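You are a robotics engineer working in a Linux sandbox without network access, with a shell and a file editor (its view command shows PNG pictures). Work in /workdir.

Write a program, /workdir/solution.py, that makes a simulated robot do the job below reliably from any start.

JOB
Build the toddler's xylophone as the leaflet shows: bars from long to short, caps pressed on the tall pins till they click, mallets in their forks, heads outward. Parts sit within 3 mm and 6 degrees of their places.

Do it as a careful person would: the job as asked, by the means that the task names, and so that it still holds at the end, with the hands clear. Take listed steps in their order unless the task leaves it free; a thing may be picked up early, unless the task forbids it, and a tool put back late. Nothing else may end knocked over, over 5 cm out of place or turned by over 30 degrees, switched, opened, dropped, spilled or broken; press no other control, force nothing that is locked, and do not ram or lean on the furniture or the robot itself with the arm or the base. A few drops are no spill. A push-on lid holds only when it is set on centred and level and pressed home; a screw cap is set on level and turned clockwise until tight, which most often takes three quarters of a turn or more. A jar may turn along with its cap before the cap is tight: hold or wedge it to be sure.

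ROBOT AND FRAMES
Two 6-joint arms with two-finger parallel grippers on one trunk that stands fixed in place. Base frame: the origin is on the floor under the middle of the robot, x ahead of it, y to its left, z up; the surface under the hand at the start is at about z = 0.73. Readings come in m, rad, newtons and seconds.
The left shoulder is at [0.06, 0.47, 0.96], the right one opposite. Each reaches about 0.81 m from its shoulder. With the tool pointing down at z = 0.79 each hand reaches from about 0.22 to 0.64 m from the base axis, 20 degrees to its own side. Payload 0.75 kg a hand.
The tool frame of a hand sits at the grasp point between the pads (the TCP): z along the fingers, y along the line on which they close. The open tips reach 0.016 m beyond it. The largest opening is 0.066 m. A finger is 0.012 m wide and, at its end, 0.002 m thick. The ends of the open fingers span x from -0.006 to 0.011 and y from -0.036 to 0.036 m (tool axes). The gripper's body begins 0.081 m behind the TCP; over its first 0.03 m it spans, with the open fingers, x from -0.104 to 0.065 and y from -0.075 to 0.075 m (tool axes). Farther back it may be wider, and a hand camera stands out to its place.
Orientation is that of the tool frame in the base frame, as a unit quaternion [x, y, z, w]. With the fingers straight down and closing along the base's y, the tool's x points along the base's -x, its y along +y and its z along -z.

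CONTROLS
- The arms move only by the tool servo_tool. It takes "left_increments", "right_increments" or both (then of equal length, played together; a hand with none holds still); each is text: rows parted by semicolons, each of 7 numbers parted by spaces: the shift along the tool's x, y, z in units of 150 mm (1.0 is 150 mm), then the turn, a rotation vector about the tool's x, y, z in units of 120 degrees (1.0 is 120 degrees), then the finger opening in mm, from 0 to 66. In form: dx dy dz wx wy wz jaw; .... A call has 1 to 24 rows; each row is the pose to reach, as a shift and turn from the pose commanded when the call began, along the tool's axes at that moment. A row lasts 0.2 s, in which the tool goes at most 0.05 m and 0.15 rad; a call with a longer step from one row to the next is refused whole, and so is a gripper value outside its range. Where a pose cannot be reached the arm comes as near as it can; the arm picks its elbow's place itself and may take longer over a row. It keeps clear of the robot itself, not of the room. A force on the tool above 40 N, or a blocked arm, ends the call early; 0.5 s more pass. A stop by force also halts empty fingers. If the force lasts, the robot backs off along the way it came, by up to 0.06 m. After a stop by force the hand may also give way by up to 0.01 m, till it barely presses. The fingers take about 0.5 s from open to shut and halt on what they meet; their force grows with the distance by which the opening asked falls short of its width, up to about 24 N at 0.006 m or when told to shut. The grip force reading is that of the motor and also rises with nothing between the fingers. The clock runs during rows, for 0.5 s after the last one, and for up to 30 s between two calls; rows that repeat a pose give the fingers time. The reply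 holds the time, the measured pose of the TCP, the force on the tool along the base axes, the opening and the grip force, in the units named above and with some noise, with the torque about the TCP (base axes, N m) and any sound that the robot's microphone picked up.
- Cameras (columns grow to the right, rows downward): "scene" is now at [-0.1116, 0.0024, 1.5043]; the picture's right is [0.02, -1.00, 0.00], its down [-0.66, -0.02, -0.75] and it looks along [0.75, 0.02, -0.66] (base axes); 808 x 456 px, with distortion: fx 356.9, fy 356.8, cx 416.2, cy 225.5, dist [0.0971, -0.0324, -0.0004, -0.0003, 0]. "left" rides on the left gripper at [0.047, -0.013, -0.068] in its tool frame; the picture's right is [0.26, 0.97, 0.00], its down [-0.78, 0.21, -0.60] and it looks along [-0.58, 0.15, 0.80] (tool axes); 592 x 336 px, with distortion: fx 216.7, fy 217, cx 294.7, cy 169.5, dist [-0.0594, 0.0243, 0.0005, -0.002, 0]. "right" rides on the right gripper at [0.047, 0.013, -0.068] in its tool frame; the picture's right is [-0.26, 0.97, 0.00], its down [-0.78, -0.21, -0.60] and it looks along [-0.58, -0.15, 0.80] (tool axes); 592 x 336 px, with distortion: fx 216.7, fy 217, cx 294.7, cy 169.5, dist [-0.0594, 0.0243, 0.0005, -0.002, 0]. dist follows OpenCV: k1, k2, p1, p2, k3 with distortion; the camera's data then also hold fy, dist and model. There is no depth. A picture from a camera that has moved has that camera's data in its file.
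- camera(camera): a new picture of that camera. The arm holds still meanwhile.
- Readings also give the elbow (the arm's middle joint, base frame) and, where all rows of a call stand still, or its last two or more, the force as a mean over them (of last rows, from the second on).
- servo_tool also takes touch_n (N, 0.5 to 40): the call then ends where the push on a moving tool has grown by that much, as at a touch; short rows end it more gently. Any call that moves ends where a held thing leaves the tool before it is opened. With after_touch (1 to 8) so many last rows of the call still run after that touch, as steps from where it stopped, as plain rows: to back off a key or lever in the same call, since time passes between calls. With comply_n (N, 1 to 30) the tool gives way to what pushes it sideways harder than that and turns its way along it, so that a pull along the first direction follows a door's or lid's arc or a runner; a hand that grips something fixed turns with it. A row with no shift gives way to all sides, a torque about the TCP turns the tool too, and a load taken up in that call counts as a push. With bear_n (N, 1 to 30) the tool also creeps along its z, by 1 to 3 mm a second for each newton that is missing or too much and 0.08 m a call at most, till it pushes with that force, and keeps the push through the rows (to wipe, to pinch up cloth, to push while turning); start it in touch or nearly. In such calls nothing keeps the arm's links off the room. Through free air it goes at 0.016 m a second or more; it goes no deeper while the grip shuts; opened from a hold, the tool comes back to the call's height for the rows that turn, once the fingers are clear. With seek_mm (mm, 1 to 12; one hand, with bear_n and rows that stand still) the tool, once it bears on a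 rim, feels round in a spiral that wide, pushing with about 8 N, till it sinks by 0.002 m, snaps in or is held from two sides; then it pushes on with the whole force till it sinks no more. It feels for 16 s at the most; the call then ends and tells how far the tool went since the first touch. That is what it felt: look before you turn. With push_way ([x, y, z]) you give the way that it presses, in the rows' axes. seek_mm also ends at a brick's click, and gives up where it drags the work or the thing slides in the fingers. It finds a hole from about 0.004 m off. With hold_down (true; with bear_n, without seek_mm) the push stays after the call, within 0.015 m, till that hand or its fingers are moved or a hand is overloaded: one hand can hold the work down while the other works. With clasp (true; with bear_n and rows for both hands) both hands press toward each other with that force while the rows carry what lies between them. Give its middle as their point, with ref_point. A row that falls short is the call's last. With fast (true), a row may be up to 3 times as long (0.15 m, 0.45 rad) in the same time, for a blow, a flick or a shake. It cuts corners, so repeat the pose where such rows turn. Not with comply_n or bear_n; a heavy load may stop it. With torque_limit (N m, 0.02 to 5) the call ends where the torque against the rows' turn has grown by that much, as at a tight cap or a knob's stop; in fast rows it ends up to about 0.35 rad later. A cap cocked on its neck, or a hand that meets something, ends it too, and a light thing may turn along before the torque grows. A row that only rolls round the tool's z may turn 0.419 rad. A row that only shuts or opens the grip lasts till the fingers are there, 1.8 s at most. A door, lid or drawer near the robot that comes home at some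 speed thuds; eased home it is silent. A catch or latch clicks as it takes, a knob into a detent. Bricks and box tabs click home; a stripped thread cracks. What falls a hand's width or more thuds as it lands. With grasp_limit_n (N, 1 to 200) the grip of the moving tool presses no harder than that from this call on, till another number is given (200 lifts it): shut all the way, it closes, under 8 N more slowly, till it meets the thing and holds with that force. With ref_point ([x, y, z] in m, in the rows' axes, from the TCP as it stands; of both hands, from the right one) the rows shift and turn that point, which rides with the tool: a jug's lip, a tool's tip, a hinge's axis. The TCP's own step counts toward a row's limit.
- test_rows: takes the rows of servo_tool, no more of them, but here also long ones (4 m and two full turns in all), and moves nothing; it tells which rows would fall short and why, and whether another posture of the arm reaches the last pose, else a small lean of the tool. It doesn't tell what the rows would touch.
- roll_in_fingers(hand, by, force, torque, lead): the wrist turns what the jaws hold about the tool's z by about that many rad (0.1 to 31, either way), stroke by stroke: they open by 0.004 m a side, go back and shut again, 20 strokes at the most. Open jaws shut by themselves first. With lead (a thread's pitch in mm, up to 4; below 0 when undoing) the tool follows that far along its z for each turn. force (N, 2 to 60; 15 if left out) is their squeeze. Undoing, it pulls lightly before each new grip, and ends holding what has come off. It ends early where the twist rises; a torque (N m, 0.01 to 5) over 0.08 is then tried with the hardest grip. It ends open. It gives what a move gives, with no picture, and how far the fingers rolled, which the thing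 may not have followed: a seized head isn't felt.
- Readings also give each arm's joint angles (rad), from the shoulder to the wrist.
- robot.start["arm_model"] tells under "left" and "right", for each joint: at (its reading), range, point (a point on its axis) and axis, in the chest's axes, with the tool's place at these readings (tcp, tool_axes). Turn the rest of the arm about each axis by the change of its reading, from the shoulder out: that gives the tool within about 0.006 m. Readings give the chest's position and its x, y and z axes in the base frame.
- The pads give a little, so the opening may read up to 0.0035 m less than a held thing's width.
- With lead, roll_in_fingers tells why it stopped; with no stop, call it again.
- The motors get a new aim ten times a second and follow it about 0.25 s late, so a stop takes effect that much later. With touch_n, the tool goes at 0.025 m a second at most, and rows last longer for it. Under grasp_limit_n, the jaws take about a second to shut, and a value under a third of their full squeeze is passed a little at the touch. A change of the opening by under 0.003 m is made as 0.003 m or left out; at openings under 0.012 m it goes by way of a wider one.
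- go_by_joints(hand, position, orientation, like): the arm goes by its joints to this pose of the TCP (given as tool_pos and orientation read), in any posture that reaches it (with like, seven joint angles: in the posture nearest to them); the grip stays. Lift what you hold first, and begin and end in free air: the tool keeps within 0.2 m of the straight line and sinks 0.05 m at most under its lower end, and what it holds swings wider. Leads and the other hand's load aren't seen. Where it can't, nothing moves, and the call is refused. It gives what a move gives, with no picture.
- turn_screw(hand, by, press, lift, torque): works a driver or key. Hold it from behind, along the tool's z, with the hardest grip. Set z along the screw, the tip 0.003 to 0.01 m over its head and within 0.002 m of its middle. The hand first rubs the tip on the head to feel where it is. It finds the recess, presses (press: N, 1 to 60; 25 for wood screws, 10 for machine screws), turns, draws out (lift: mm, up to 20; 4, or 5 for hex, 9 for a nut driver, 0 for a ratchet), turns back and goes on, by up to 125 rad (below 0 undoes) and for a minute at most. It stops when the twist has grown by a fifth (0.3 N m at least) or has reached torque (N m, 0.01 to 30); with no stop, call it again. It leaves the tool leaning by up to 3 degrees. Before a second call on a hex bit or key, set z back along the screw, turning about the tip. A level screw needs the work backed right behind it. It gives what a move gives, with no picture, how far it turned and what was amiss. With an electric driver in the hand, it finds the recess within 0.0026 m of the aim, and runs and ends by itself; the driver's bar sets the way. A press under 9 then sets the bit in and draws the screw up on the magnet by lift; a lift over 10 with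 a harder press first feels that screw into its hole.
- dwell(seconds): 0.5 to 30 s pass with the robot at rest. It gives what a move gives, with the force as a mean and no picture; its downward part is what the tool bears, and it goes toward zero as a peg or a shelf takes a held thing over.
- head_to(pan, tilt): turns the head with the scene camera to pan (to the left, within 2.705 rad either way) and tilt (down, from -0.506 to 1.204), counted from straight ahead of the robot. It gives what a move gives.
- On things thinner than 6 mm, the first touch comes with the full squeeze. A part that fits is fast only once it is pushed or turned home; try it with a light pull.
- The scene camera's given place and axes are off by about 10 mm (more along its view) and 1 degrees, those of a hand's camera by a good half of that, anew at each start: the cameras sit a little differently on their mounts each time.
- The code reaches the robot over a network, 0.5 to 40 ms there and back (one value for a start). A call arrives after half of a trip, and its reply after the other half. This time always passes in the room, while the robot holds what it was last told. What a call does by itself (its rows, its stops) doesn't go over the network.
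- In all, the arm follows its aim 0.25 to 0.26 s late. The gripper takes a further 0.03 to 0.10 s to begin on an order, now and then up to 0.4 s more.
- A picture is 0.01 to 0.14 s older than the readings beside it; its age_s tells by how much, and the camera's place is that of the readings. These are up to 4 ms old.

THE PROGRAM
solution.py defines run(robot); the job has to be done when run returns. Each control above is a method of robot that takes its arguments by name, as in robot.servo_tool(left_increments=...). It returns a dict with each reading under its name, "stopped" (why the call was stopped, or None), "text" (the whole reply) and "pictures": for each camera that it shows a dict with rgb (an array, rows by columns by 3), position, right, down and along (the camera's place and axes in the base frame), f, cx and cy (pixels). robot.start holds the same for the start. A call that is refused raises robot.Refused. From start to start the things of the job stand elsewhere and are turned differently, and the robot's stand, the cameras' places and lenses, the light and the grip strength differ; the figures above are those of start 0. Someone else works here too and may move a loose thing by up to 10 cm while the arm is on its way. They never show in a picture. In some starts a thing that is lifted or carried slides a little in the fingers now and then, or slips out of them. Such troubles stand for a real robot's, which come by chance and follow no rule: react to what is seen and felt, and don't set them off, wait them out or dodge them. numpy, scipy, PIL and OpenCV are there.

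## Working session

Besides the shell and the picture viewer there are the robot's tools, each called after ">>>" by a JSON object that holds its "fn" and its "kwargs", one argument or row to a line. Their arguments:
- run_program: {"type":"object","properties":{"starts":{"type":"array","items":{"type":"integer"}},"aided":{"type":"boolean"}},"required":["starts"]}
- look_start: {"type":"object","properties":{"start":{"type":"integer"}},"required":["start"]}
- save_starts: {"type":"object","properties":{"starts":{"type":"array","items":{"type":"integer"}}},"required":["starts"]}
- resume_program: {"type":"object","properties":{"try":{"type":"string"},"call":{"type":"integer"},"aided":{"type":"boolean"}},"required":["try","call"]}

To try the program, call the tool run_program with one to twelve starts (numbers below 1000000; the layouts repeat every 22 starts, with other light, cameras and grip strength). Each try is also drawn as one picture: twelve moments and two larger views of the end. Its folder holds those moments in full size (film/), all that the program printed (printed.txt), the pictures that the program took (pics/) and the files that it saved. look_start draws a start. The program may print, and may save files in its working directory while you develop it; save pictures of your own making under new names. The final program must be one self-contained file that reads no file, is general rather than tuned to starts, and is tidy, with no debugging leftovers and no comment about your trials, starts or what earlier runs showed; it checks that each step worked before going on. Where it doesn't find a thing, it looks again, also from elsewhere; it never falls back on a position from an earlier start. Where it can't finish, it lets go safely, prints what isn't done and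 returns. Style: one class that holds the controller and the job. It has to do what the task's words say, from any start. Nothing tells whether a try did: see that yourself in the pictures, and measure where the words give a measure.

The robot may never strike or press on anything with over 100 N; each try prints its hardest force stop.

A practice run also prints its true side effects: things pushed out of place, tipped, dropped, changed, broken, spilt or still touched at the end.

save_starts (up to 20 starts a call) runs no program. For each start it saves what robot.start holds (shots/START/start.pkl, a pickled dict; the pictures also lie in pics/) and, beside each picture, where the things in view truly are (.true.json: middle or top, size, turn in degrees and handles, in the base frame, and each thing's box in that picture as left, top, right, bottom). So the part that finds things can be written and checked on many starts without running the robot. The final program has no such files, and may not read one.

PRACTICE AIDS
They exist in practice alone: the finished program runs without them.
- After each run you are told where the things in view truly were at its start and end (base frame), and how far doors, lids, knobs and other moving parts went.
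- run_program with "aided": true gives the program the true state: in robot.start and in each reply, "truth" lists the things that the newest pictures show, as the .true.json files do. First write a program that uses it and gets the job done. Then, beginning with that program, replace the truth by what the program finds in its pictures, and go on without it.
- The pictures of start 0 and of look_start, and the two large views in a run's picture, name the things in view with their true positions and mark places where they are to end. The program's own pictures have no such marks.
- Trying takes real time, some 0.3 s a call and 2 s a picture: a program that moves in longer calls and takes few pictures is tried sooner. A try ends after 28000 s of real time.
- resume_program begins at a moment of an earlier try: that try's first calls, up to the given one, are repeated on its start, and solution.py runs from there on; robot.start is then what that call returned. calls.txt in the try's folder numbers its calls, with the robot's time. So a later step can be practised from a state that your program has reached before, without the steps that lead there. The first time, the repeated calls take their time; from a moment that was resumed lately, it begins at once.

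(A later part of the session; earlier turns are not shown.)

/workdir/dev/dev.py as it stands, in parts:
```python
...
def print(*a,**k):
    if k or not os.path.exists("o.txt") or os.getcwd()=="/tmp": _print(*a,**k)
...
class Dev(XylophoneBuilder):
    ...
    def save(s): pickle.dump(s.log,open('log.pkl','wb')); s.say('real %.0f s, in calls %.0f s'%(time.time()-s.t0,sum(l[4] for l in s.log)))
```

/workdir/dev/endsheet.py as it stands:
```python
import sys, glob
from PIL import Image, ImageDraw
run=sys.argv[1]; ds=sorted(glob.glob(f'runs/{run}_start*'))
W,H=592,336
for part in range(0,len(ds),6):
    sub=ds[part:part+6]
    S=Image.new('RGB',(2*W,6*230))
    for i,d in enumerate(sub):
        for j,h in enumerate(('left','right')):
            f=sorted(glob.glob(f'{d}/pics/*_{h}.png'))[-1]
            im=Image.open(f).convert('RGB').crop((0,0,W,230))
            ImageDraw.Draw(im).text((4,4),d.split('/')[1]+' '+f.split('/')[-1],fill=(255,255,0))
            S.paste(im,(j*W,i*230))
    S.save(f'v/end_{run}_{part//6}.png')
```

>>> {"fn": "run_program", "kwargs": {
  "starts": [168,169,170,171,172,173,174,175,176,177,178,179]
}}

```text
start 168: the program ran to its end; ended at 1313 s after 747 calls; force stops 0; side effects: none; picture: runs/047_start168/film.png
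truly, at the start (base frame, m): xylophone frame middle [0.521, -0.035, 0.766], turned -90.0 degrees; red tone bar middle [0.439, -0.448, 0.744], turned -23.0 degrees; orange tone bar middle [0.496, 0.24, 0.744], turned -173.0 degrees; yellow tone bar middle [0.366, 0.187, 0.742], turned 153.0 degrees; green tone bar middle [0.564, -0.379, 0.744], turned 174.0 degrees; teal tone bar middle [0.595, -0.27, 0.744], turned -88.0 degrees; blue tone bar middle [0.592, 0.226, 0.744], turned -148.0 degrees; purple tone bar middle [0.672, -0.469, 0.744], turned -179.0 degrees; pink tone bar middle [0.742, 0.254, 0.735], turned -175.0 degrees; xylophone mallet middle [0.676, 0.062, 0.755], turned 90.0 degrees; xylophone mallet middle [0.675, -0.133, 0.755], turned -90.0 degrees; pin cap middle [0.469, 0.376, 0.746], turned 60.0 degrees; pin cap middle [0.469, -0.304, 0.746], turned -57.0 degrees; pin cap middle [0.697, 0.352, 0.746], turned 169.0 degrees; pin cap middle [0.52, -0.31, 0.746], turned -37.0 degrees; pin cap middle [0.431, 0.293, 0.746], turned 158.0 degrees
truly, at the end (base frame, m): xylophone frame middle [0.518, -0.034, 0.766], turned -89.0 degrees; red tone bar middle [0.545, 0.12, 0.778], turned -90.0 degrees; orange tone bar middle [0.547, 0.076, 0.778], turned -90.0 degrees; yellow tone bar middle [0.546, 0.032, 0.778], turned -90.0 degrees; green tone bar middle [0.546, -0.012, 0.778], turned 91.0 degrees; teal tone bar middle [0.547, -0.056, 0.778], turned -90.0 degrees; blue tone bar middle [0.548, -0.1, 0.778], turned -90.0 degrees; purple tone bar middle [0.548, -0.144, 0.778], turned -90.0 degrees; pink tone bar middle [0.548, -0.187, 0.778], turned -89.0 degrees; xylophone mallet middle [0.437, 0.064, 0.769], turned 90.0 degrees; xylophone mallet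 middle [0.439, -0.133, 0.769], turned -90.0 degrees; pin cap middle [0.589, 0.121, 0.792], turned 180.0 degrees; pin cap middle [0.581, -0.099, 0.792], turned 155.0 degrees; pin cap middle [0.587, 0.077, 0.792], turned 139.0 degrees; pin cap middle [0.58, -0.143, 0.792], turned 23.0 degrees; pin cap middle [0.585, 0.033, 0.792], turned -51.0 degrees
the teal bar's cap: the cap isn't as it was
the red bar's cap: the cap isn't as it was
The xylophone is built.

start 169: the program ran to its end; ended at 1098 s after 637 calls; force stops 0; side effects: none; picture: runs/047_start169/film.png
truly, at the start (base frame, m): xylophone frame middle [0.521, 0.015, 0.766], turned -90.0 degrees; red tone bar middle [0.595, -0.276, 0.744], turned -88.0 degrees; orange tone bar middle [0.595, 0.25, 0.744], turned -93.0 degrees; yellow tone bar middle [0.648, 0.445, 0.744], turned 57.0 degrees; green tone bar middle [0.595, -0.332, 0.744], turned -91.0 degrees; teal tone bar middle [0.595, -0.22, 0.744], turned -88.0 degrees; blue tone bar middle [0.729, 0.351, 0.743], turned -94.0 degrees; purple tone bar middle [0.517, -0.444, 0.744], turned -88.0 degrees; pink tone bar middle [0.517, 0.382, 0.744], turned 25.0 degrees; xylophone mallet middle [0.676, 0.112, 0.755], turned 90.0 degrees; xylophone mallet middle [0.676, -0.083, 0.755], turned -90.0 degrees; pin cap middle [0.683, 0.289, 0.746], turned 61.0 degrees; pin cap middle [0.604, -0.472, 0.737], turned 59.0 degrees; pin cap middle [0.709, 0.255, 0.746], turned -172.0 degrees; pin cap middle [0.719, -0.269, 0.746], turned -12.0 degrees; pin cap middle [0.384, 0.091, 0.746], turned -73.0 degrees
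truly, at the end (base frame, m): xylophone frame middle [0.521, 0.015, 0.766], turned -90.0 degrees; red tone bar middle [0.551, 0.168, 0.778], turned -91.0 degrees; orange tone bar middle [0.55, 0.124, 0.778], turned -90.0 degrees; yellow tone bar middle [0.55, 0.08, 0.778], turned 89.0 degrees; green tone bar middle [0.549, 0.036, 0.778], turned 90.0 degrees; teal tone bar middle [0.551, -0.008, 0.778], turned -90.0 degrees; blue tone bar middle [0.551, -0.051, 0.778], turned 90.0 degrees; purple tone bar middle [0.551, -0.096, 0.778], turned 90.0 degrees; pink tone bar middle [0.551, -0.139, 0.778], turned -90.0 degrees; xylophone mallet middle [0.442, 0.114, 0.769], turned 90.0 degrees; xylophone mallet middle [0.442, -0.084, 0.769], turned -90.0 degrees; pin cap middle [0.592, 0.125, 0.792], turned 108.0 degrees; pin cap middle [0.581, -0.139, 0.792], turned 17.0 degrees; pin cap middle [0.59, 0.081, 0.792], turned -158.0 degrees; pin cap middle [0.584, -0.051, 0.792], turned 22.0 degrees; pin cap middle [0.588, 0.037, 0.792], turned -133.0 degrees
the red bar: the red bar isn't as it was
the pink bar's cap: the cap isn't as it was
The xylophone is built.

start 170: the program ran to its end; ended at 1030 s after 621 calls; force stops 0; side effects: none; picture: runs/047_start170/film.png
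truly, at the start (base frame, m): xylophone frame middle [0.521, 0.015, 0.766], turned -90.0 degrees; red tone bar middle [0.478, -0.386, 0.744], turned 178.0 degrees; orange tone bar middle [0.595, 0.25, 0.744], turned -93.0 degrees; yellow tone bar middle [0.6, 0.462, 0.744], turned -167.0 degrees; green tone bar middle [0.679, -0.378, 0.744], turned -99.0 degrees; teal tone bar middle [0.551, -0.275, 0.744], turned 11.0 degrees; blue tone bar middle [0.678, 0.407, 0.744], turned -173.0 degrees; purple tone bar middle [0.539, -0.428, 0.744], turned -177.0 degrees; pink tone bar middle [0.454, 0.444, 0.744], turned -112.0 degrees; xylophone mallet middle [0.676, 0.112, 0.755], turned 90.0 degrees; xylophone mallet middle [0.676, -0.083, 0.755], turned -90.0 degrees; pin cap middle [0.588, 0.294, 0.746], turned 60.0 degrees; pin cap middle [0.383, -0.275, 0.746], turned 159.0 degrees; pin cap middle [0.366, 0.05, 0.737], turned 159.0 degrees; pin cap middle [0.367, -0.198, 0.737], turned -167.0 degrees; pin cap middle [0.436, -0.315, 0.746], turned 106.0 degrees
truly, at the end (base frame, m): xylophone frame middle [0.521, 0.015, 0.766], turned -90.0 degrees; red tone bar middle [0.55, 0.168, 0.778], turned 90.0 degrees; orange tone bar middle [0.55, 0.124, 0.778], turned -90.0 degrees; yellow tone bar middle [0.549, 0.08, 0.778], turned 90.0 degrees; green tone bar middle [0.549, 0.036, 0.778], turned 90.0 degrees; teal tone bar middle [0.549, -0.008, 0.778], turned -90.0 degrees; blue tone bar middle [0.549, -0.052, 0.778], turned 89.0 degrees; purple tone bar middle [0.55, -0.096, 0.778], turned 90.0 degrees; pink tone bar middle [0.55, -0.14, 0.778], turned 90.0 degrees; xylophone mallet middle [0.442, 0.113, 0.769], turned 90.0 degrees; xylophone mallet middle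 [0.441, -0.082, 0.769], turned -90.0 degrees; pin cap middle [0.591, 0.124, 0.792], turned 30.0 degrees; pin cap middle [0.582, -0.096, 0.792], turned -153.0 degrees; pin cap middle [0.588, 0.036, 0.792], turned 132.0 degrees; pin cap middle [0.586, -0.008, 0.792], turned -107.0 degrees; pin cap middle [0.594, 0.168, 0.792], turned -1.0 degrees
The xylophone is built.

start 171: the program ran to its end; ended at 1062 s after 635 calls; force stops 0; side effects: none; picture: runs/047_start171/film.png
truly, at the start (base frame, m): xylophone frame middle [0.521, -0.035, 0.766], turned -90.0 degrees; red tone bar middle [0.646, -0.512, 0.743], turned -171.0 degrees; orange tone bar middle [0.595, 0.2, 0.744], turned -93.0 degrees; yellow tone bar middle [0.651, 0.401, 0.744], turned 91.0 degrees; green tone bar middle [0.535, -0.39, 0.744], turned -89.0 degrees; teal tone bar middle [0.595, -0.27, 0.744], turned -88.0 degrees; blue tone bar middle [0.595, 0.312, 0.744], turned -93.0 degrees; purple tone bar middle [0.531, -0.457, 0.744], turned -108.0 degrees; pink tone bar middle [0.595, 0.256, 0.744], turned -91.0 degrees; xylophone mallet middle [0.676, 0.062, 0.755], turned 90.0 degrees; xylophone mallet middle [0.675, -0.133, 0.755], turned -90.0 degrees; pin cap middle [0.436, 0.281, 0.746], turned 28.0 degrees; pin cap middle [0.616, -0.312, 0.746], turned 36.0 degrees; pin cap middle [0.441, 0.358, 0.746], turned -11.0 degrees; pin cap middle [0.411, -0.282, 0.746], turned 46.0 degrees; pin cap middle [0.489, 0.34, 0.746], turned -27.0 degrees
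truly, at the end (base frame, m): xylophone frame middle [0.52, -0.036, 0.766], turned -90.0 degrees; red tone bar middle [0.55, 0.118, 0.778], turned -91.0 degrees; orange tone bar middle [0.549, 0.074, 0.778], turned -90.0 degrees; yellow tone bar middle [0.55, 0.03, 0.778], turned 90.0 degrees; green tone bar middle [0.549, -0.014, 0.778], turned 90.0 degrees; teal tone bar middle [0.549, -0.059, 0.778], turned -90.0 degrees; blue tone bar middle [0.55, -0.102, 0.778], turned -90.0 degrees; purple tone bar middle [0.549, -0.146, 0.778], turned 90.0 degrees; pink tone bar middle [0.55, -0.19, 0.778], turned -90.0 degrees; xylophone mallet middle [0.441, 0.062, 0.769], turned 90.0 degrees; xylophone mallet middle [0.441, -0.134, 0.769], turned -90.0 degrees; pin cap middle [0.589, 0.03, 0.792], turned 169.0 degrees; pin cap middle [0.581, -0.146, 0.792], turned 6.0 degrees; pin cap middle [0.594, 0.118, 0.792], turned 5.0 degrees; pin cap middle [0.585, -0.058, 0.792], turned -30.0 degrees; pin cap middle [0.591, 0.074, 0.792], turned -73.0 degrees
The xylophone is built.

start 172: the program ran to its end; ended at 1220 s after 709 calls; force stops 0; side effects: none; picture: runs/047_start172/film.png
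truly, at the start (base frame, m): xylophone frame middle [0.521, -0.035, 0.766], turned -90.0 degrees; red tone bar middle [0.58, -0.328, 0.744], turned 95.0 degrees; orange tone bar middle [0.571, 0.246, 0.744], turned -97.0 degrees; yellow tone bar middle [0.589, 0.422, 0.744], turned 128.0 degrees; green tone bar middle [0.532, -0.514, 0.735], turned 87.0 degrees; teal tone bar middle [0.716, -0.343, 0.744], turned 179.0 degrees; blue tone bar middle [0.623, 0.195, 0.744], turned -94.0 degrees; purple tone bar middle [0.502, -0.406, 0.744], turned 51.0 degrees; pink tone bar middle [0.391, 0.325, 0.744], turned -140.0 degrees; xylophone mallet middle [0.676, 0.063, 0.755], turned 90.0 degrees; xylophone mallet middle [0.676, -0.133, 0.755], turned -90.0 degrees; pin cap middle [0.466, 0.366, 0.746], turned -44.0 degrees; pin cap middle [0.59, -0.446, 0.746], turned 133.0 degrees; pin cap middle [0.707, 0.256, 0.746], turned -130.0 degrees; pin cap middle [0.658, -0.469, 0.746], turned -51.0 degrees; pin cap middle [0.382, 0.131, 0.746], turned -112.0 degrees
truly, at the end (base frame, m): xylophone frame middle [0.521, -0.035, 0.766], turned -90.0 degrees; red tone bar middle [0.549, 0.119, 0.778], turned 90.0 degrees; orange tone bar middle [0.549, 0.075, 0.778], turned -90.0 degrees; yellow tone bar middle [0.549, 0.031, 0.778], turned 90.0 degrees; green tone bar middle [0.549, -0.014, 0.778], turned -90.0 degrees; teal tone bar middle [0.55, -0.058, 0.778], turned 90.0 degrees; blue tone bar middle [0.55, -0.102, 0.778], turned -90.0 degrees; purple tone bar middle [0.55, -0.145, 0.778], turned -90.0 degrees; pink tone bar middle [0.551, -0.189, 0.778], turned 89.0 degrees; xylophone mallet middle [0.442, 0.062, 0.769], turned 90.0 degrees; xylophone mallet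 middle [0.441, -0.134, 0.769], turned -90.0 degrees; pin cap middle [0.594, 0.119, 0.792], turned 47.0 degrees; pin cap middle [0.582, -0.145, 0.792], turned 43.0 degrees; pin cap middle [0.589, 0.031, 0.792], turned -136.0 degrees; pin cap middle [0.581, -0.189, 0.792], turned -78.0 degrees; pin cap middle [0.588, -0.013, 0.792], turned -163.0 degrees
The xylophone is built.

start 173: the program ran to its end; ended at 1093 s after 656 calls; force stops 0; side effects: none; picture: runs/047_start173/film.png
truly, at the start (base frame, m): xylophone frame middle [0.521, 0.015, 0.766], turned -90.0 degrees; red tone bar middle [0.595, -0.276, 0.744], turned -88.0 degrees; orange tone bar middle [0.595, 0.25, 0.744], turned -93.0 degrees; yellow tone bar middle [0.409, 0.339, 0.744], turned 85.0 degrees; green tone bar middle [0.595, -0.332, 0.744], turned -91.0 degrees; teal tone bar middle [0.595, -0.22, 0.744], turned -88.0 degrees; blue tone bar middle [0.646, 0.426, 0.744], turned -139.0 degrees; purple tone bar middle [0.464, -0.4, 0.744], turned 77.0 degrees; pink tone bar middle [0.595, 0.306, 0.744], turned -91.0 degrees; xylophone mallet middle [0.676, 0.113, 0.755], turned 90.0 degrees; xylophone mallet middle [0.676, -0.083, 0.755], turned -90.0 degrees; pin cap middle [0.558, 0.407, 0.746], turned -103.0 degrees; pin cap middle [0.419, -0.318, 0.746], turned -137.0 degrees; pin cap middle [0.504, 0.295, 0.746], turned 179.0 degrees; pin cap middle [0.732, -0.286, 0.737], turned -135.0 degrees; pin cap middle [0.694, 0.348, 0.746], turned 87.0 degrees
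truly, at the end (base frame, m): xylophone frame middle [0.521, 0.015, 0.766], turned -90.0 degrees; red tone bar middle [0.549, 0.169, 0.778], turned -90.0 degrees; orange tone bar middle [0.549, 0.125, 0.778], turned -90.0 degrees; yellow tone bar middle [0.549, 0.081, 0.778], turned -90.0 degrees; green tone bar middle [0.549, 0.036, 0.778], turned -90.0 degrees; teal tone bar middle [0.55, -0.008, 0.778], turned -90.0 degrees; blue tone bar middle [0.55, -0.051, 0.778], turned -90.0 degrees; purple tone bar middle [0.55, -0.096, 0.778], turned -90.0 degrees; pink tone bar middle [0.549, -0.14, 0.778], turned -90.0 degrees; xylophone mallet middle [0.442, 0.112, 0.769], turned 90.0 degrees; xylophone mallet middle [0.441, -0.083, 0.769], turned -90.0 degrees; pin cap middle [0.594, 0.169, 0.792], turned -149.0 degrees; pin cap middle [0.582, -0.095, 0.792], turned -79.0 degrees; pin cap middle [0.588, 0.037, 0.792], turned -139.0 degrees; pin cap middle [0.583, -0.051, 0.792], turned -79.0 degrees; pin cap middle [0.589, 0.081, 0.792], turned 75.0 degrees
the right mallet: the frame isn't where it was
the right mallet: the frame isn't where it was
The xylophone is built.

start 174: the program ran to its end; ended at 1114 s after 673 calls; force stops 0; side effects: none; picture: runs/047_start174/film.png
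truly, at the start (base frame, m): xylophone frame middle [0.521, -0.035, 0.766], turned -90.0 degrees; red tone bar middle [0.424, -0.39, 0.744], turned 100.0 degrees; orange tone bar middle [0.595, 0.2, 0.744], turned -93.0 degrees; yellow tone bar middle [0.573, 0.421, 0.744], turned 36.0 degrees; green tone bar middle [0.595, -0.382, 0.744], turned -91.0 degrees; teal tone bar middle [0.595, -0.27, 0.744], turned -88.0 degrees; blue tone bar middle [0.676, 0.267, 0.744], turned -70.0 degrees; purple tone bar middle [0.658, -0.466, 0.744], turned 48.0 degrees; pink tone bar middle [0.704, 0.358, 0.744], turned 93.0 degrees; xylophone mallet middle [0.676, 0.062, 0.755], turned 90.0 degrees; xylophone mallet middle [0.675, -0.133, 0.755], turned -90.0 degrees; pin cap middle [0.396, 0.107, 0.746], turned 116.0 degrees; pin cap middle [0.43, -0.33, 0.746], turned -25.0 degrees; pin cap middle [0.452, 0.297, 0.746], turned 169.0 degrees; pin cap middle [0.691, -0.342, 0.746], turned 165.0 degrees; pin cap middle [0.396, 0.322, 0.746], turned -34.0 degrees
truly, at the end (base frame, m): xylophone frame middle [0.521, -0.035, 0.766], turned -90.0 degrees; red tone bar middle [0.549, 0.118, 0.778], turned -90.0 degrees; orange tone bar middle [0.55, 0.074, 0.778], turned -90.0 degrees; yellow tone bar middle [0.549, 0.03, 0.778], turned -90.0 degrees; green tone bar middle [0.549, -0.014, 0.778], turned -90.0 degrees; teal tone bar middle [0.55, -0.058, 0.778], turned -91.0 degrees; blue tone bar middle [0.55, -0.101, 0.778], turned -90.0 degrees; purple tone bar middle [0.55, -0.146, 0.778], turned 90.0 degrees; pink tone bar middle [0.55, -0.19, 0.778], turned 90.0 degrees; xylophone mallet middle [0.442, 0.063, 0.769], turned 90.0 degrees; xylophone mallet middle [0.441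, -0.134, 0.769], turned -90.0 degrees; pin cap middle [0.589, 0.031, 0.792], turned 85.0 degrees; pin cap middle [0.582, -0.145, 0.792], turned 141.0 degrees; pin cap middle [0.591, 0.075, 0.792], turned 34.0 degrees; pin cap middle [0.581, -0.189, 0.792], turned 163.0 degrees; pin cap middle [0.594, 0.119, 0.792], turned 138.0 degrees
the blue bar's cap: the cap isn't as it was
The xylophone is built.

start 175: the program ran to its end; ended at 1436 s after 833 calls; force stops 0; side effects: none; picture: runs/047_start175/film.png
truly, at the start (base frame, m): xylophone frame middle [0.521, -0.035, 0.766], turned -90.0 degrees; red tone bar middle [0.693, -0.457, 0.744], turned -62.0 degrees; orange tone bar middle [0.726, 0.306, 0.743], turned -172.0 degrees; yellow tone bar middle [0.561, 0.199, 0.744], turned 96.0 degrees; green tone bar middle [0.595, -0.382, 0.744], turned -91.0 degrees; teal tone bar middle [0.595, -0.27, 0.744], turned -88.0 degrees; blue tone bar middle [0.619, 0.372, 0.744], turned -79.0 degrees; purple tone bar middle [0.495, -0.49, 0.744], turned 148.0 degrees; pink tone bar middle [0.595, 0.256, 0.744], turned -91.0 degrees; xylophone mallet middle [0.676, 0.063, 0.755], turned 90.0 degrees; xylophone mallet middle [0.676, -0.133, 0.755], turned -90.0 degrees; pin cap middle [0.37, 0.103, 0.737], turned 143.0 degrees; pin cap middle [0.397, -0.359, 0.746], turned -90.0 degrees; pin cap middle [0.369, 0.047, 0.737], turned -148.0 degrees; pin cap middle [0.44, -0.278, 0.746], turned 139.0 degrees; pin cap middle [0.396, 0.236, 0.746], turned -90.0 degrees
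truly, at the end (base frame, m): xylophone frame middle [0.521, -0.035, 0.766], turned -90.0 degrees; red tone bar middle [0.548, 0.119, 0.778], turned -91.0 degrees; orange tone bar middle [0.55, 0.076, 0.778], turned -90.0 degrees; yellow tone bar middle [0.549, 0.03, 0.778], turned 90.0 degrees; green tone bar middle [0.55, -0.014, 0.778], turned -90.0 degrees; teal tone bar middle [0.548, -0.058, 0.778], turned -89.0 degrees; blue tone bar middle [0.549, -0.102, 0.778], turned -90.0 degrees; purple tone bar middle [0.55, -0.146, 0.778], turned 90.0 degrees; pink tone bar middle [0.551, -0.19, 0.778], turned -90.0 degrees; xylophone mallet middle [0.441, 0.062, 0.769], turned 90.0 degrees; xylophone mallet middle [0.442, -0.134, 0.769], turned -90.0 degrees; pin cap middle [0.589, 0.031, 0.792], turned 124.0 degrees; pin cap middle [0.582, -0.145, 0.792], turned 17.0 degrees; pin cap middle [0.588, -0.013, 0.792], turned -11.0 degrees; pin cap middle [0.586, -0.057, 0.792], turned 36.0 degrees; pin cap middle [0.591, 0.075, 0.792], turned 14.0 degrees
the left mallet: the mallet can't be made out in the fingers
the left mallet: the mallet can't be made out in the fingers
the left mallet: the mallet can't be made out in the fingers
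the right mallet: a move was cut short: stopped in row 7 (right hand): the held thing left the tool; the commanded pose is now the measured one
The xylophone is built.

start 176: the program ran to its end; ended at 1171 s after 727 calls; force stops 0; side effects: none; picture: runs/047_start176/film.png
truly, at the start (base frame, m): xylophone frame middle [0.521, -0.035, 0.766], turned -90.0 degrees; red tone bar middle [0.595, -0.326, 0.744], turned -88.0 degrees; orange tone bar middle [0.595, 0.2, 0.744], turned -93.0 degrees; yellow tone bar middle [0.575, 0.417, 0.744], turned 69.0 degrees; green tone bar middle [0.595, -0.382, 0.744], turned -91.0 degrees; teal tone bar middle [0.595, -0.27, 0.744], turned -88.0 degrees; blue tone bar middle [0.485, 0.322, 0.744], turned -69.0 degrees; purple tone bar middle [0.611, -0.467, 0.744], turned 119.0 degrees; pink tone bar middle [0.697, 0.343, 0.744], turned -98.0 degrees; xylophone mallet middle [0.676, 0.063, 0.755], turned 90.0 degrees; xylophone mallet middle [0.676, -0.133, 0.755], turned -90.0 degrees; pin cap middle [0.683, 0.271, 0.746], turned 70.0 degrees; pin cap middle [0.391, -0.404, 0.746], turned -65.0 degrees; pin cap middle [0.395, 0.183, 0.746], turned 4.0 degrees; pin cap middle [0.37, -0.296, 0.737], turned -21.0 degrees; pin cap middle [0.396, 0.224, 0.746], turned -126.0 degrees
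truly, at the end (base frame, m): xylophone frame middle [0.521, -0.035, 0.766], turned -90.0 degrees; red tone bar middle [0.55, 0.118, 0.778], turned -90.0 degrees; orange tone bar middle [0.549, 0.074, 0.778], turned -90.0 degrees; yellow tone bar middle [0.549, 0.031, 0.778], turned -90.0 degrees; green tone bar middle [0.55, -0.014, 0.778], turned -90.0 degrees; teal tone bar middle [0.549, -0.058, 0.778], turned -90.0 degrees; blue tone bar middle [0.55, -0.1, 0.778], turned 90.0 degrees; purple tone bar middle [0.55, -0.145, 0.778], turned 90.0 degrees; pink tone bar middle [0.55, -0.19, 0.778], turned 90.0 degrees; xylophone mallet middle [0.442, 0.064, 0.769], turned 90.0 degrees; xylophone mallet middle [0.442, -0.133, 0.769], turned -90.0 degrees; pin cap middle [0.594, 0.119, 0.792], turned 86.0 degrees; pin cap middle [0.584, -0.101, 0.792], turned 2.0 degrees; pin cap middle [0.589, 0.031, 0.792], turned -106.0 degrees; pin cap middle [0.586, -0.057, 0.792], turned -139.0 degrees; pin cap middle [0.591, 0.075, 0.792], turned 133.0 degrees
the green bar's cap: a move was cut short: out of reach
the green bar's cap: the cap isn't as it was
The xylophone is built.

start 177: the program ran to its end; ended at 967 s after 585 calls; force stops 0; side effects: none; picture: runs/047_start177/film.png
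truly, at the start (base frame, m): xylophone frame middle [0.521, -0.035, 0.766], turned -90.0 degrees; red tone bar middle [0.731, -0.337, 0.743], turned -30.0 degrees; orange tone bar middle [0.595, 0.2, 0.744], turned -93.0 degrees; yellow tone bar middle [0.552, 0.362, 0.744], turned 176.0 degrees; green tone bar middle [0.461, -0.377, 0.744], turned -77.0 degrees; teal tone bar middle [0.595, -0.27, 0.744], turned -88.0 degrees; blue tone bar middle [0.421, 0.349, 0.744], turned 99.0 degrees; purple tone bar middle [0.621, -0.513, 0.742], turned -167.0 degrees; pink tone bar middle [0.668, 0.266, 0.744], turned -95.0 degrees; xylophone mallet middle [0.676, 0.062, 0.755], turned 90.0 degrees; xylophone mallet middle [0.675, -0.133, 0.755], turned -90.0 degrees; pin cap middle [0.704, 0.359, 0.746], turned -29.0 degrees; pin cap middle [0.415, -0.248, 0.746], turned -154.0 degrees; pin cap middle [0.4, 0.239, 0.746], turned 152.0 degrees; pin cap middle [0.505, -0.302, 0.746], turned 16.0 degrees; pin cap middle [0.474, 0.176, 0.746], turned 128.0 degrees
truly, at the end (base frame, m): xylophone frame middle [0.521, -0.035, 0.766], turned -90.0 degrees; red tone bar middle [0.549, 0.118, 0.778], turned -90.0 degrees; orange tone bar middle [0.549, 0.075, 0.778], turned -90.0 degrees; yellow tone bar middle [0.549, 0.031, 0.778], turned 90.0 degrees; green tone bar middle [0.549, -0.014, 0.778], turned 90.0 degrees; teal tone bar middle [0.55, -0.058, 0.778], turned -90.0 degrees; blue tone bar middle [0.55, -0.102, 0.778], turned 90.0 degrees; purple tone bar middle [0.55, -0.145, 0.778], turned -92.0 degrees; pink tone bar middle [0.549, -0.189, 0.778], turned -90.0 degrees; xylophone mallet middle [0.441, 0.063, 0.769], turned 90.0 degrees; xylophone mallet middle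 [0.441, -0.132, 0.769], turned -91.0 degrees; pin cap middle [0.594, 0.119, 0.792], turned -103.0 degrees; pin cap middle [0.586, -0.057, 0.792], turned 147.0 degrees; pin cap middle [0.589, 0.031, 0.792], turned 79.0 degrees; pin cap middle [0.582, -0.145, 0.792], turned -73.0 degrees; pin cap middle [0.588, -0.013, 0.792], turned -139.0 degrees
The xylophone is built.

start 178: the program ran to its end; ended at 1136 s after 670 calls; force stops 0; side effects: none; picture: runs/047_start178/film.png
truly, at the start (base frame, m): xylophone frame middle [0.536, 0.014, 0.766], turned -89.0 degrees; red tone bar middle [0.595, -0.276, 0.744], turned -88.0 degrees; orange tone bar middle [0.595, 0.25, 0.744], turned -93.0 degrees; yellow tone bar middle [0.643, 0.408, 0.744], turned -86.0 degrees; green tone bar middle [0.595, -0.332, 0.744], turned -91.0 degrees; teal tone bar middle [0.595, -0.22, 0.744], turned -88.0 degrees; blue tone bar middle [0.641, 0.356, 0.744], turned -81.0 degrees; purple tone bar middle [0.578, -0.426, 0.744], turned -18.0 degrees; pink tone bar middle [0.459, 0.424, 0.744], turned -127.0 degrees; xylophone mallet middle [0.676, 0.112, 0.755], turned 90.0 degrees; xylophone mallet middle [0.676, -0.083, 0.755], turned -90.0 degrees; pin cap middle [0.733, 0.298, 0.737], turned 6.0 degrees; pin cap middle [0.463, -0.368, 0.746], turned -60.0 degrees; pin cap middle [0.506, 0.357, 0.746], turned -169.0 degrees; pin cap middle [0.476, -0.228, 0.746], turned 35.0 degrees; pin cap middle [0.395, 0.048, 0.746], turned 115.0 degrees
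truly, at the end (base frame, m): xylophone frame middle [0.536, 0.015, 0.766], turned -89.0 degrees; red tone bar middle [0.562, 0.169, 0.778], turned -91.0 degrees; orange tone bar middle [0.564, 0.124, 0.778], turned -89.0 degrees; yellow tone bar middle [0.564, 0.08, 0.778], turned -89.0 degrees; green tone bar middle [0.564, 0.037, 0.778], turned -90.0 degrees; teal tone bar middle [0.564, -0.008, 0.778], turned -89.0 degrees; blue tone bar middle [0.566, -0.052, 0.778], turned 91.0 degrees; purple tone bar middle [0.567, -0.095, 0.778], turned -89.0 degrees; pink tone bar middle [0.567, -0.139, 0.778], turned 91.0 degrees; xylophone mallet middle [0.455, 0.111, 0.769], turned 91.0 degrees; xylophone mallet middle [0.458, -0.085, 0.769], turned -89.0 degrees; pin cap middle [0.603, 0.081, 0.792], turned 1.0 degrees; pin cap middle [0.598, -0.095, 0.792], turned 33.0 degrees; pin cap middle [0.605, 0.125, 0.792], turned -82.0 degrees; pin cap middle [0.601, -0.007, 0.792], turned 77.0 degrees; pin cap middle [0.602, 0.037, 0.792], turned 99.0 degrees
The xylophone is built.

start 179: the program ran to its end; ended at 1589 s after 920 calls; force stops 0; side effects: none; picture: runs/047_start179/film.png
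truly, at the start (base frame, m): xylophone frame middle [0.521, 0.015, 0.766], turned -90.0 degrees; red tone bar middle [0.595, -0.276, 0.744], turned -88.0 degrees; orange tone bar middle [0.595, 0.25, 0.744], turned -93.0 degrees; yellow tone bar middle [0.635, 0.466, 0.744], turned 101.0 degrees; green tone bar middle [0.557, -0.409, 0.744], turned 177.0 degrees; teal tone bar middle [0.595, -0.22, 0.744], turned -88.0 degrees; blue tone bar middle [0.685, 0.38, 0.744], turned 97.0 degrees; purple tone bar middle [0.702, -0.336, 0.744], turned 180.0 degrees; pink tone bar middle [0.595, 0.306, 0.744], turned -91.0 degrees; xylophone mallet middle [0.676, 0.112, 0.755], turned 90.0 degrees; xylophone mallet middle [0.676, -0.083, 0.755], turned -90.0 degrees; pin cap middle [0.389, 0.166, 0.746], turned 56.0 degrees; pin cap middle [0.366, -0.184, 0.737], turned -130.0 degrees; pin cap middle [0.734, 0.332, 0.737], turned 46.0 degrees; pin cap middle [0.604, -0.444, 0.746], turned -109.0 degrees; pin cap middle [0.41, 0.396, 0.746], turned 159.0 degrees
truly, at the end (base frame, m): xylophone frame middle [0.503, 0.011, 0.766], turned -96.0 degrees; red tone bar middle [0.547, 0.162, 0.778], turned -96.0 degrees; orange tone bar middle [0.543, 0.117, 0.778], turned -95.0 degrees; yellow tone bar middle [0.538, 0.074, 0.778], turned 84.0 degrees; green tone bar middle [0.533, 0.031, 0.778], turned 84.0 degrees; teal tone bar middle [0.531, -0.014, 0.778], turned -96.0 degrees; blue tone bar middle [0.526, -0.058, 0.778], turned 84.0 degrees; purple tone bar middle [0.522, -0.101, 0.778], turned 85.0 degrees; pink tone bar middle [0.517, -0.144, 0.778], turned -96.0 degrees; xylophone mallet middle [0.434, 0.116, 0.769], turned 84.0 degrees; xylophone mallet middle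 [0.415, -0.08, 0.769], turned -96.0 degrees; pin cap middle [0.572, 0.026, 0.792], turned -57.0 degrees; pin cap middle [0.565, -0.018, 0.792], turned -86.0 degrees; pin cap middle [0.578, 0.07, 0.792], turned -17.0 degrees; pin cap middle [0.547, -0.148, 0.792], turned -64.0 degrees; pin cap middle [0.591, 0.157, 0.792], turned 21.0 degrees
the blue bar: a move was cut short: stopped in row 6 (right hand): the held thing left the tool; the commanded pose is now the measured one
the blue bar: the blue bar isn't as it was
the blue bar: the blue bar isn't as it was
the blue bar: the blue bar isn't as it was
the pink bar's cap: the frame isn't where it was
the pink bar's cap: the cap can't be lined up
the pink bar's cap: the frame isn't where it was
the pink bar's cap: the cap isn't as it was
The xylophone is built.
```

```bash
cd /workdir && cp solution.py dev/final_047.py && cmp solution.py runs/047_start179/solution.py && echo same && python3 dev/endsheet.py 047 && ls v/end_047*; cat runs/047_start179/printed.txt; ls runs/047_start179 runs/047_start179/film; ls runs/047_start179/pics/*.png | wc -l
```

```text
same
v/end_047_0.png
v/end_047_1.png
the blue bar: a move was cut short: stopped in row 6 (right hand): the held thing left the tool; the commanded pose is now the measured one
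the blue bar: the blue bar isn't as it was
the blue bar: the blue bar isn't as it was
the blue bar: the blue bar isn't as it was
the pink bar's cap: the frame isn't where it was
the pink bar's cap: the cap can't be lined up
the pink bar's cap: the frame isn't where it was
the pink bar's cap: the cap isn't as it was
The xylophone is built.
runs/047_start179:
calls.txt
film
film.png
pics
printed.txt
solution.py

runs/047_start179/film:
00_0s.png
01_47s.png
02_103s.png
03_166s.png
04_257s.png
05_357s.png
06_557s.png
07_734s.png
08_905s.png
09_1117s.png
10_1308s.png
11_1589s.png
205
```

View /workdir/v/end_047_0.png

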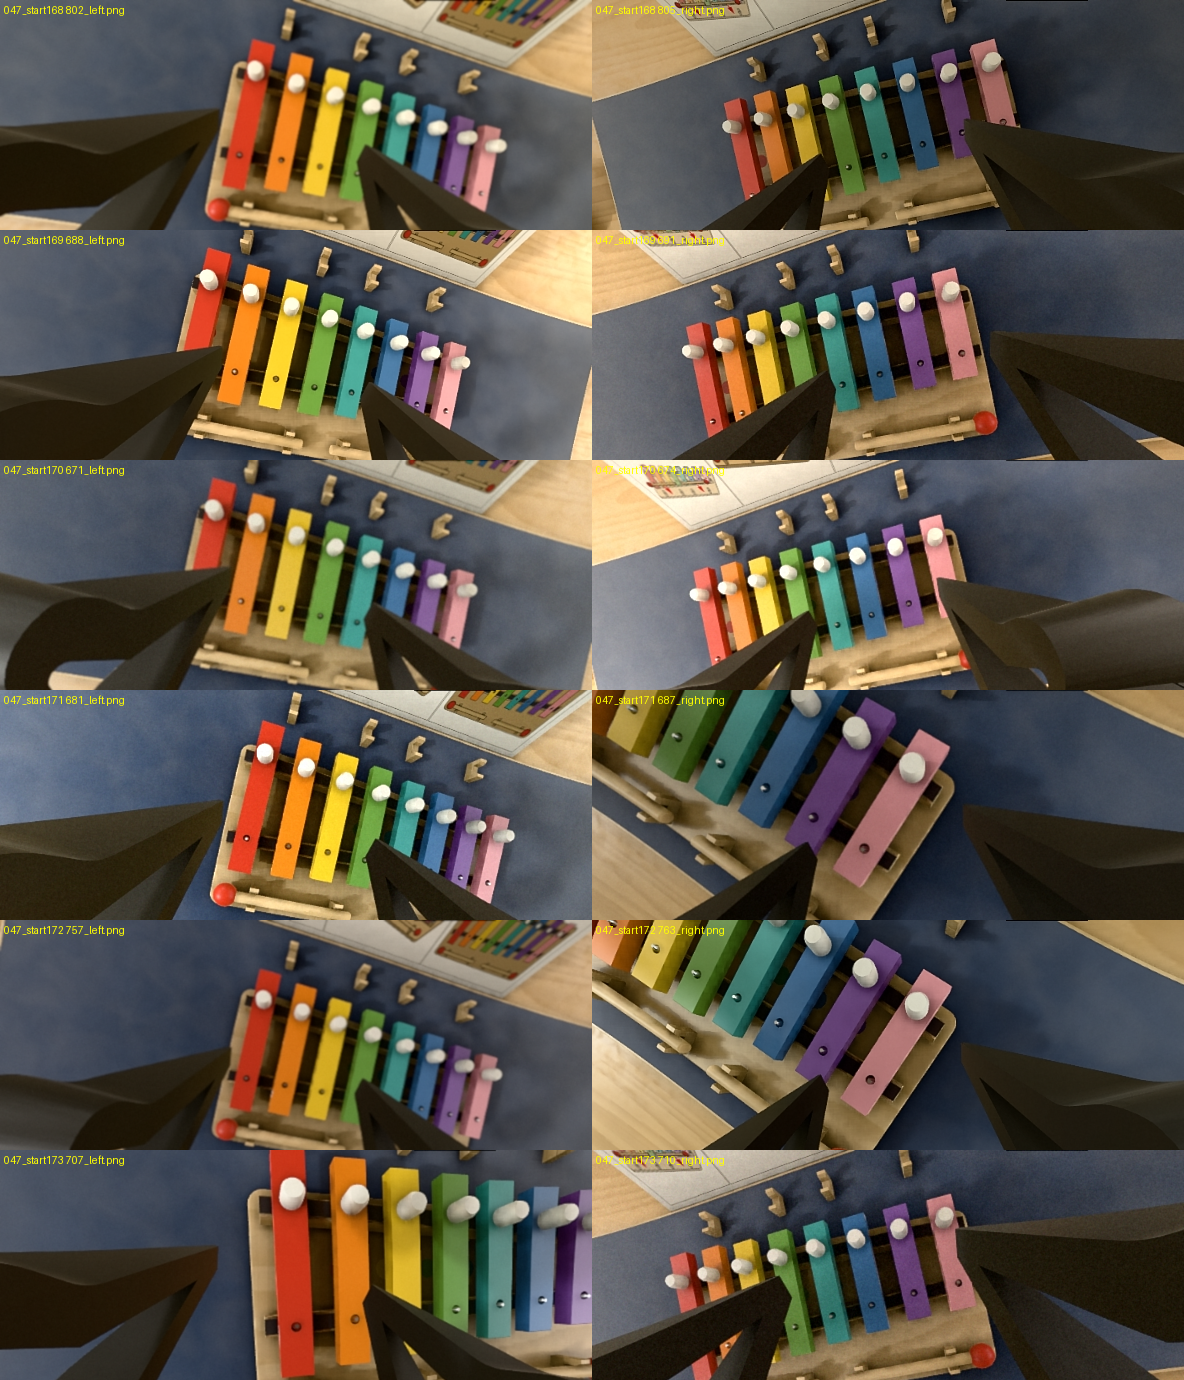

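View /workdir/v/end_047_1.png

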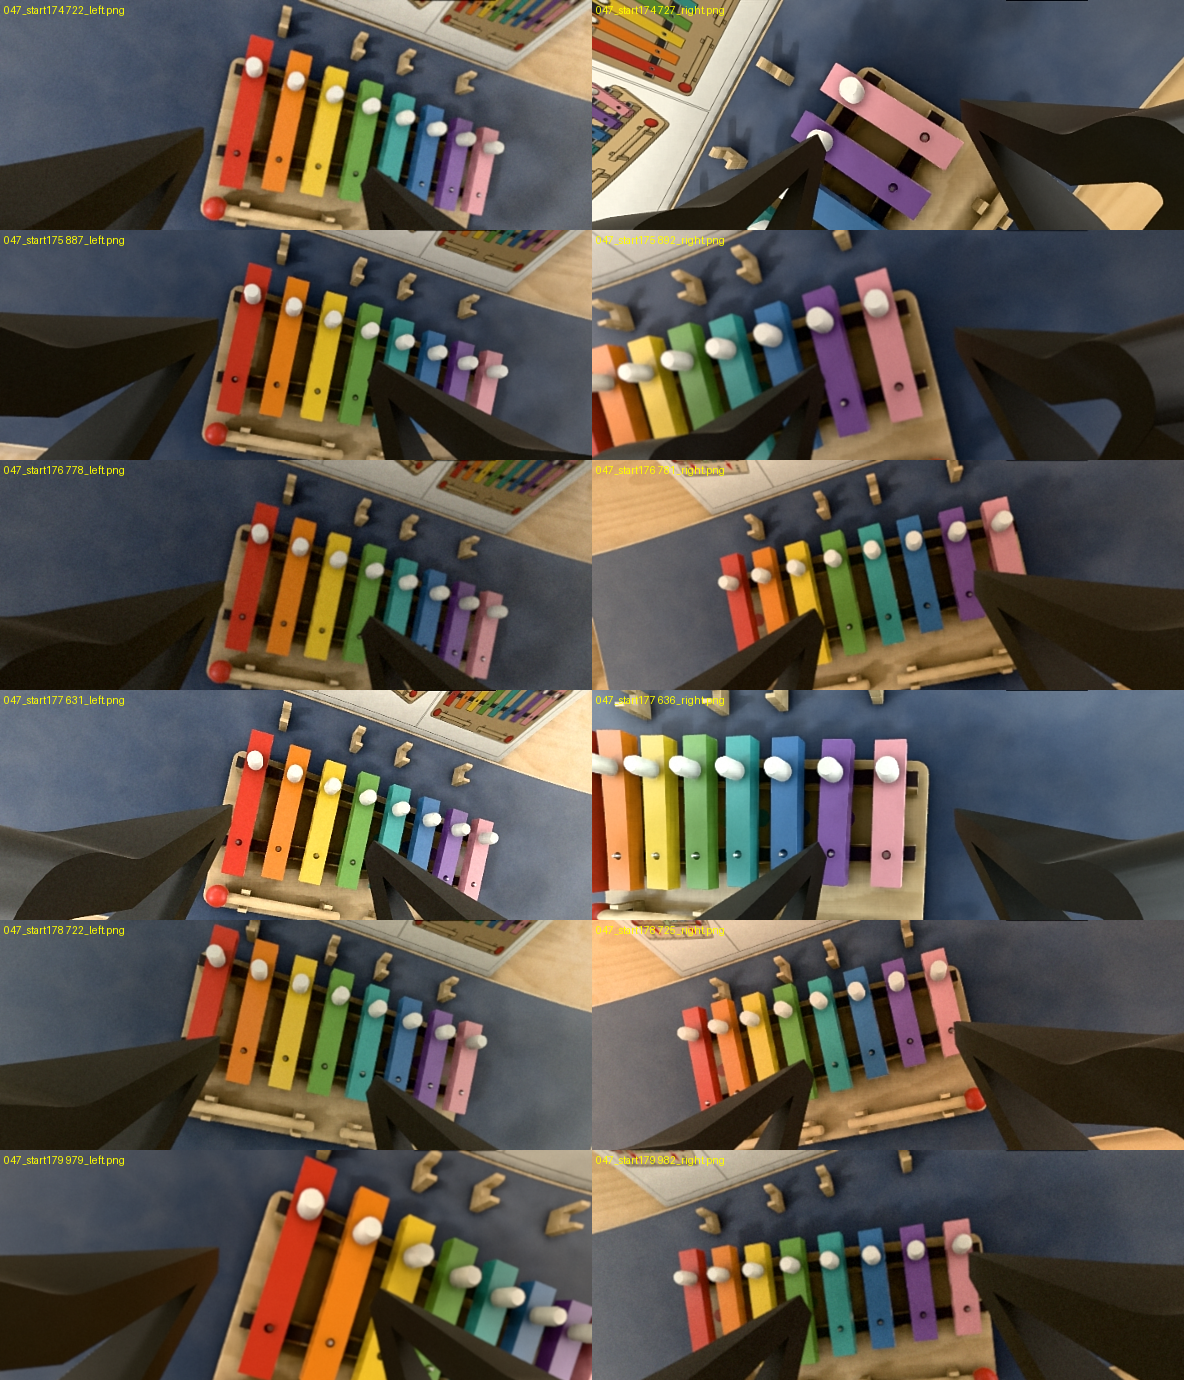

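```bash
cd /workdir && python3 - <<'E'
from PIL import Image, ImageDraw
import glob,os,json
fs=sorted(glob.glob('/workdir/runs/047_start179/pics/*.png'),key=lambda f:int(os.path.basename(f).split('_')[0]))
print([os.path.basename(f)[:-4] for f in fs[-75:]])
sel=fs[-66:-18]
W,H=296,168
im=Image.new('RGB',(W*6,H*8))
for k,f in enumerate(sel):
    a=Image.open(f).convert('RGB').resize((W,H)); ImageDraw.Draw(a).text((5,5),os.path.basename(f),fill=(255,255,0)); im.paste(a,(k%6*W,k//6*H))
im.save('/workdir/v/s179.png')
E
cat > dev/t66.py <<'E'
import numpy as np
# frame x,y,turn; 8 bars; 2 mallets; 5 caps (mm), as reported at the end of run 047
D={168:((518,-34,-89),[(545,120),(547,76),(546,32),(546,-12),(547,-56),(548,-100),(548,-144),(548,-187)],[(437,64),(439,-133)],[(589,121),(581,-99),(587,77),(580,-143),(585,33)]),
169:((521,15,-90),[(551,168),(550,124),(550,80),(549,36),(551,-8),(551,-51),(551,-96),(551,-139)],[(442,114),(442,-84)],[(592,125),(581,-139),(590,81),(584,-51),(588,37)]),
170:((521,15,-90),[(550,168),(550,124),(549,80),(549,36),(549,-8),(549,-52),(550,-96),(550,-140)],[(442,113),(441,-82)],[(591,124),(582,-96),(588,36),(586,-8),(594,168)]),
171:((520,-36,-90),[(550,118),(549,74),(550,30),(549,-14),(549,-59),(550,-102),(549,-146),(550,-190)],[(441,62),(441,-134)],[(589,30),(581,-146),(594,118),(585,-58),(591,74)]),
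172:((521,-35,-90),[(549,119),(549,75),(549,31),(549,-14),(550,-58),(550,-102),(550,-145),(551,-189)],[(442,62),(441,-134)],[(594,119),(582,-145),(589,31),(581,-189),(588,-13)]),
173:((521,15,-90),[(549,169),(549,125),(549,81),(549,36),(550,-8),(550,-51),(550,-96),(549,-140)],[(442,112),(441,-83)],[(594,169),(582,-95),(588,37),(583,-51),(589,81)]),
174:((521,-35,-90),[(549,118),(550,74),(549,30),(549,-14),(550,-58),(550,-101),(550,-146),(550,-190)],[(442,63),(441,-134)],[(589,31),(582,-145),(591,75),(581,-189),(594,119)]),
175:((521,-35,-90),[(548,119),(550,76),(549,30),(550,-14),(548,-58),(549,-102),(550,-146),(551,-190)],[(441,62),(442,-134)],[(589,31),(582,-145),(588,-13),(586,-57),(591,75)]),
176:((521,-35,-90),[(550,118),(549,74),(549,31),(550,-14),(549,-58),(550,-100),(550,-145),(550,-190)],[(442,64),(442,-133)],[(594,119),(584,-101),(589,31),(586,-57),(591,75)]),
177:((521,-35,-90),[(549,118),(549,75),(549,31),(549,-14),(550,-58),(550,-102),(550,-145),(549,-189)],[(441,63),(441,-132)],[(594,119),(586,-57),(589,31),(582,-145),(588,-13)]),
178:((536,15,-89),[(562,169),(564,124),(564,80),(564,37),(564,-8),(566,-52),(567,-95),(567,-139)],[(455,111),(458,-85)],[(603,81),(598,-95),(605,125),(601,-7),(602,37)]),
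179:((503,11,-96),[(547,162),(543,117),(538,74),(533,31),(531,-14),(526,-58),(522,-101),(517,-144)],[(434,116),(415,-80)],[(572,26),(565,-18),(578,70),(547,-148),(591,157)])}
L=160*2**(-np.array([0,2,4,5,7,9,11,12])/24); ys=(3.5-np.arange(8))*44
for s,(f,bars,mal,caps) in D.items():
    a=np.radians(f[2]+90); R=np.array([[np.cos(a),-np.sin(a)],[np.sin(a),np.cos(a)]])
    rel=lambda p:(np.array(p,float)-f[:2])@R
    b=np.hypot(*(rel(bars)-np.c_[np.full(8,29),ys]).T).max()
    m=np.hypot(*(rel(mal)-[[-79,98],[-79,-98]]).T).max()
    c=max(np.hypot(*(p-np.c_[29+.276*L,ys]).T).min() for p in rel(caps))
    print(s,'bars %.1f mallets %.1f caps %.1f mm'%(b,m,c))
E
python3 dev/t66.py
```

```text
['610_right', '613_right', '615_right', '617_right', '630_right', '633_right', '635_right', '647_right', '651_left', '657_left', '663_left', '670_left', '680_left', '682_left', '686_left', '688_left', '698_left', '702_right', '706_right', '711_right', '715_right', '723_right', '727_left', '733_left', '739_left', '746_left', '751_left', '759_left', '762_right', '765_right', '771_right', '778_right', '785_right', '793_right', '796_right', '798_right', '805_right', '812_right', '819_right', '823_right', '831_right', '835_right', '842_right', '849_right', '853_right', '857_right', '866_right', '869_right', '873_right', '878_right', '885_right', '891_right', '900_right', '903_left', '907_right', '910_left', '915_left', '920_left', '924_left', '926_left', '929_left', '932_right', '935_right', '940_right', '945_right', '948_right', '952_right', '957_right', '964_right', '968_right', '970_right', '973_right', '977_left', '979_left', '982_right']
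168 bars 2.0 mallets 1.8 caps 1.2 mm
169 bars 1.4 mallets 1.0 caps 0.7 mm
170 bars 1.4 mallets 1.4 caps 1.2 mm
171 bars 1.0 mallets 0.0 caps 0.8 mm
172 bars 1.4 mallets 1.4 caps 0.3 mm
173 bars 1.4 mallets 1.0 caps 1.1 mm
174 bars 1.4 mallets 1.4 caps 0.7 mm
175 bars 2.2 mallets 1.4 caps 0.7 mm
176 bars 1.4 mallets 1.0 caps 0.7 mm
177 bars 1.4 mallets 1.4 caps 0.3 mm
178 bars 2.0 mallets 1.0 caps 1.5 mm
179 bars 1.7 mallets 2.0 caps 1.0 mm
```

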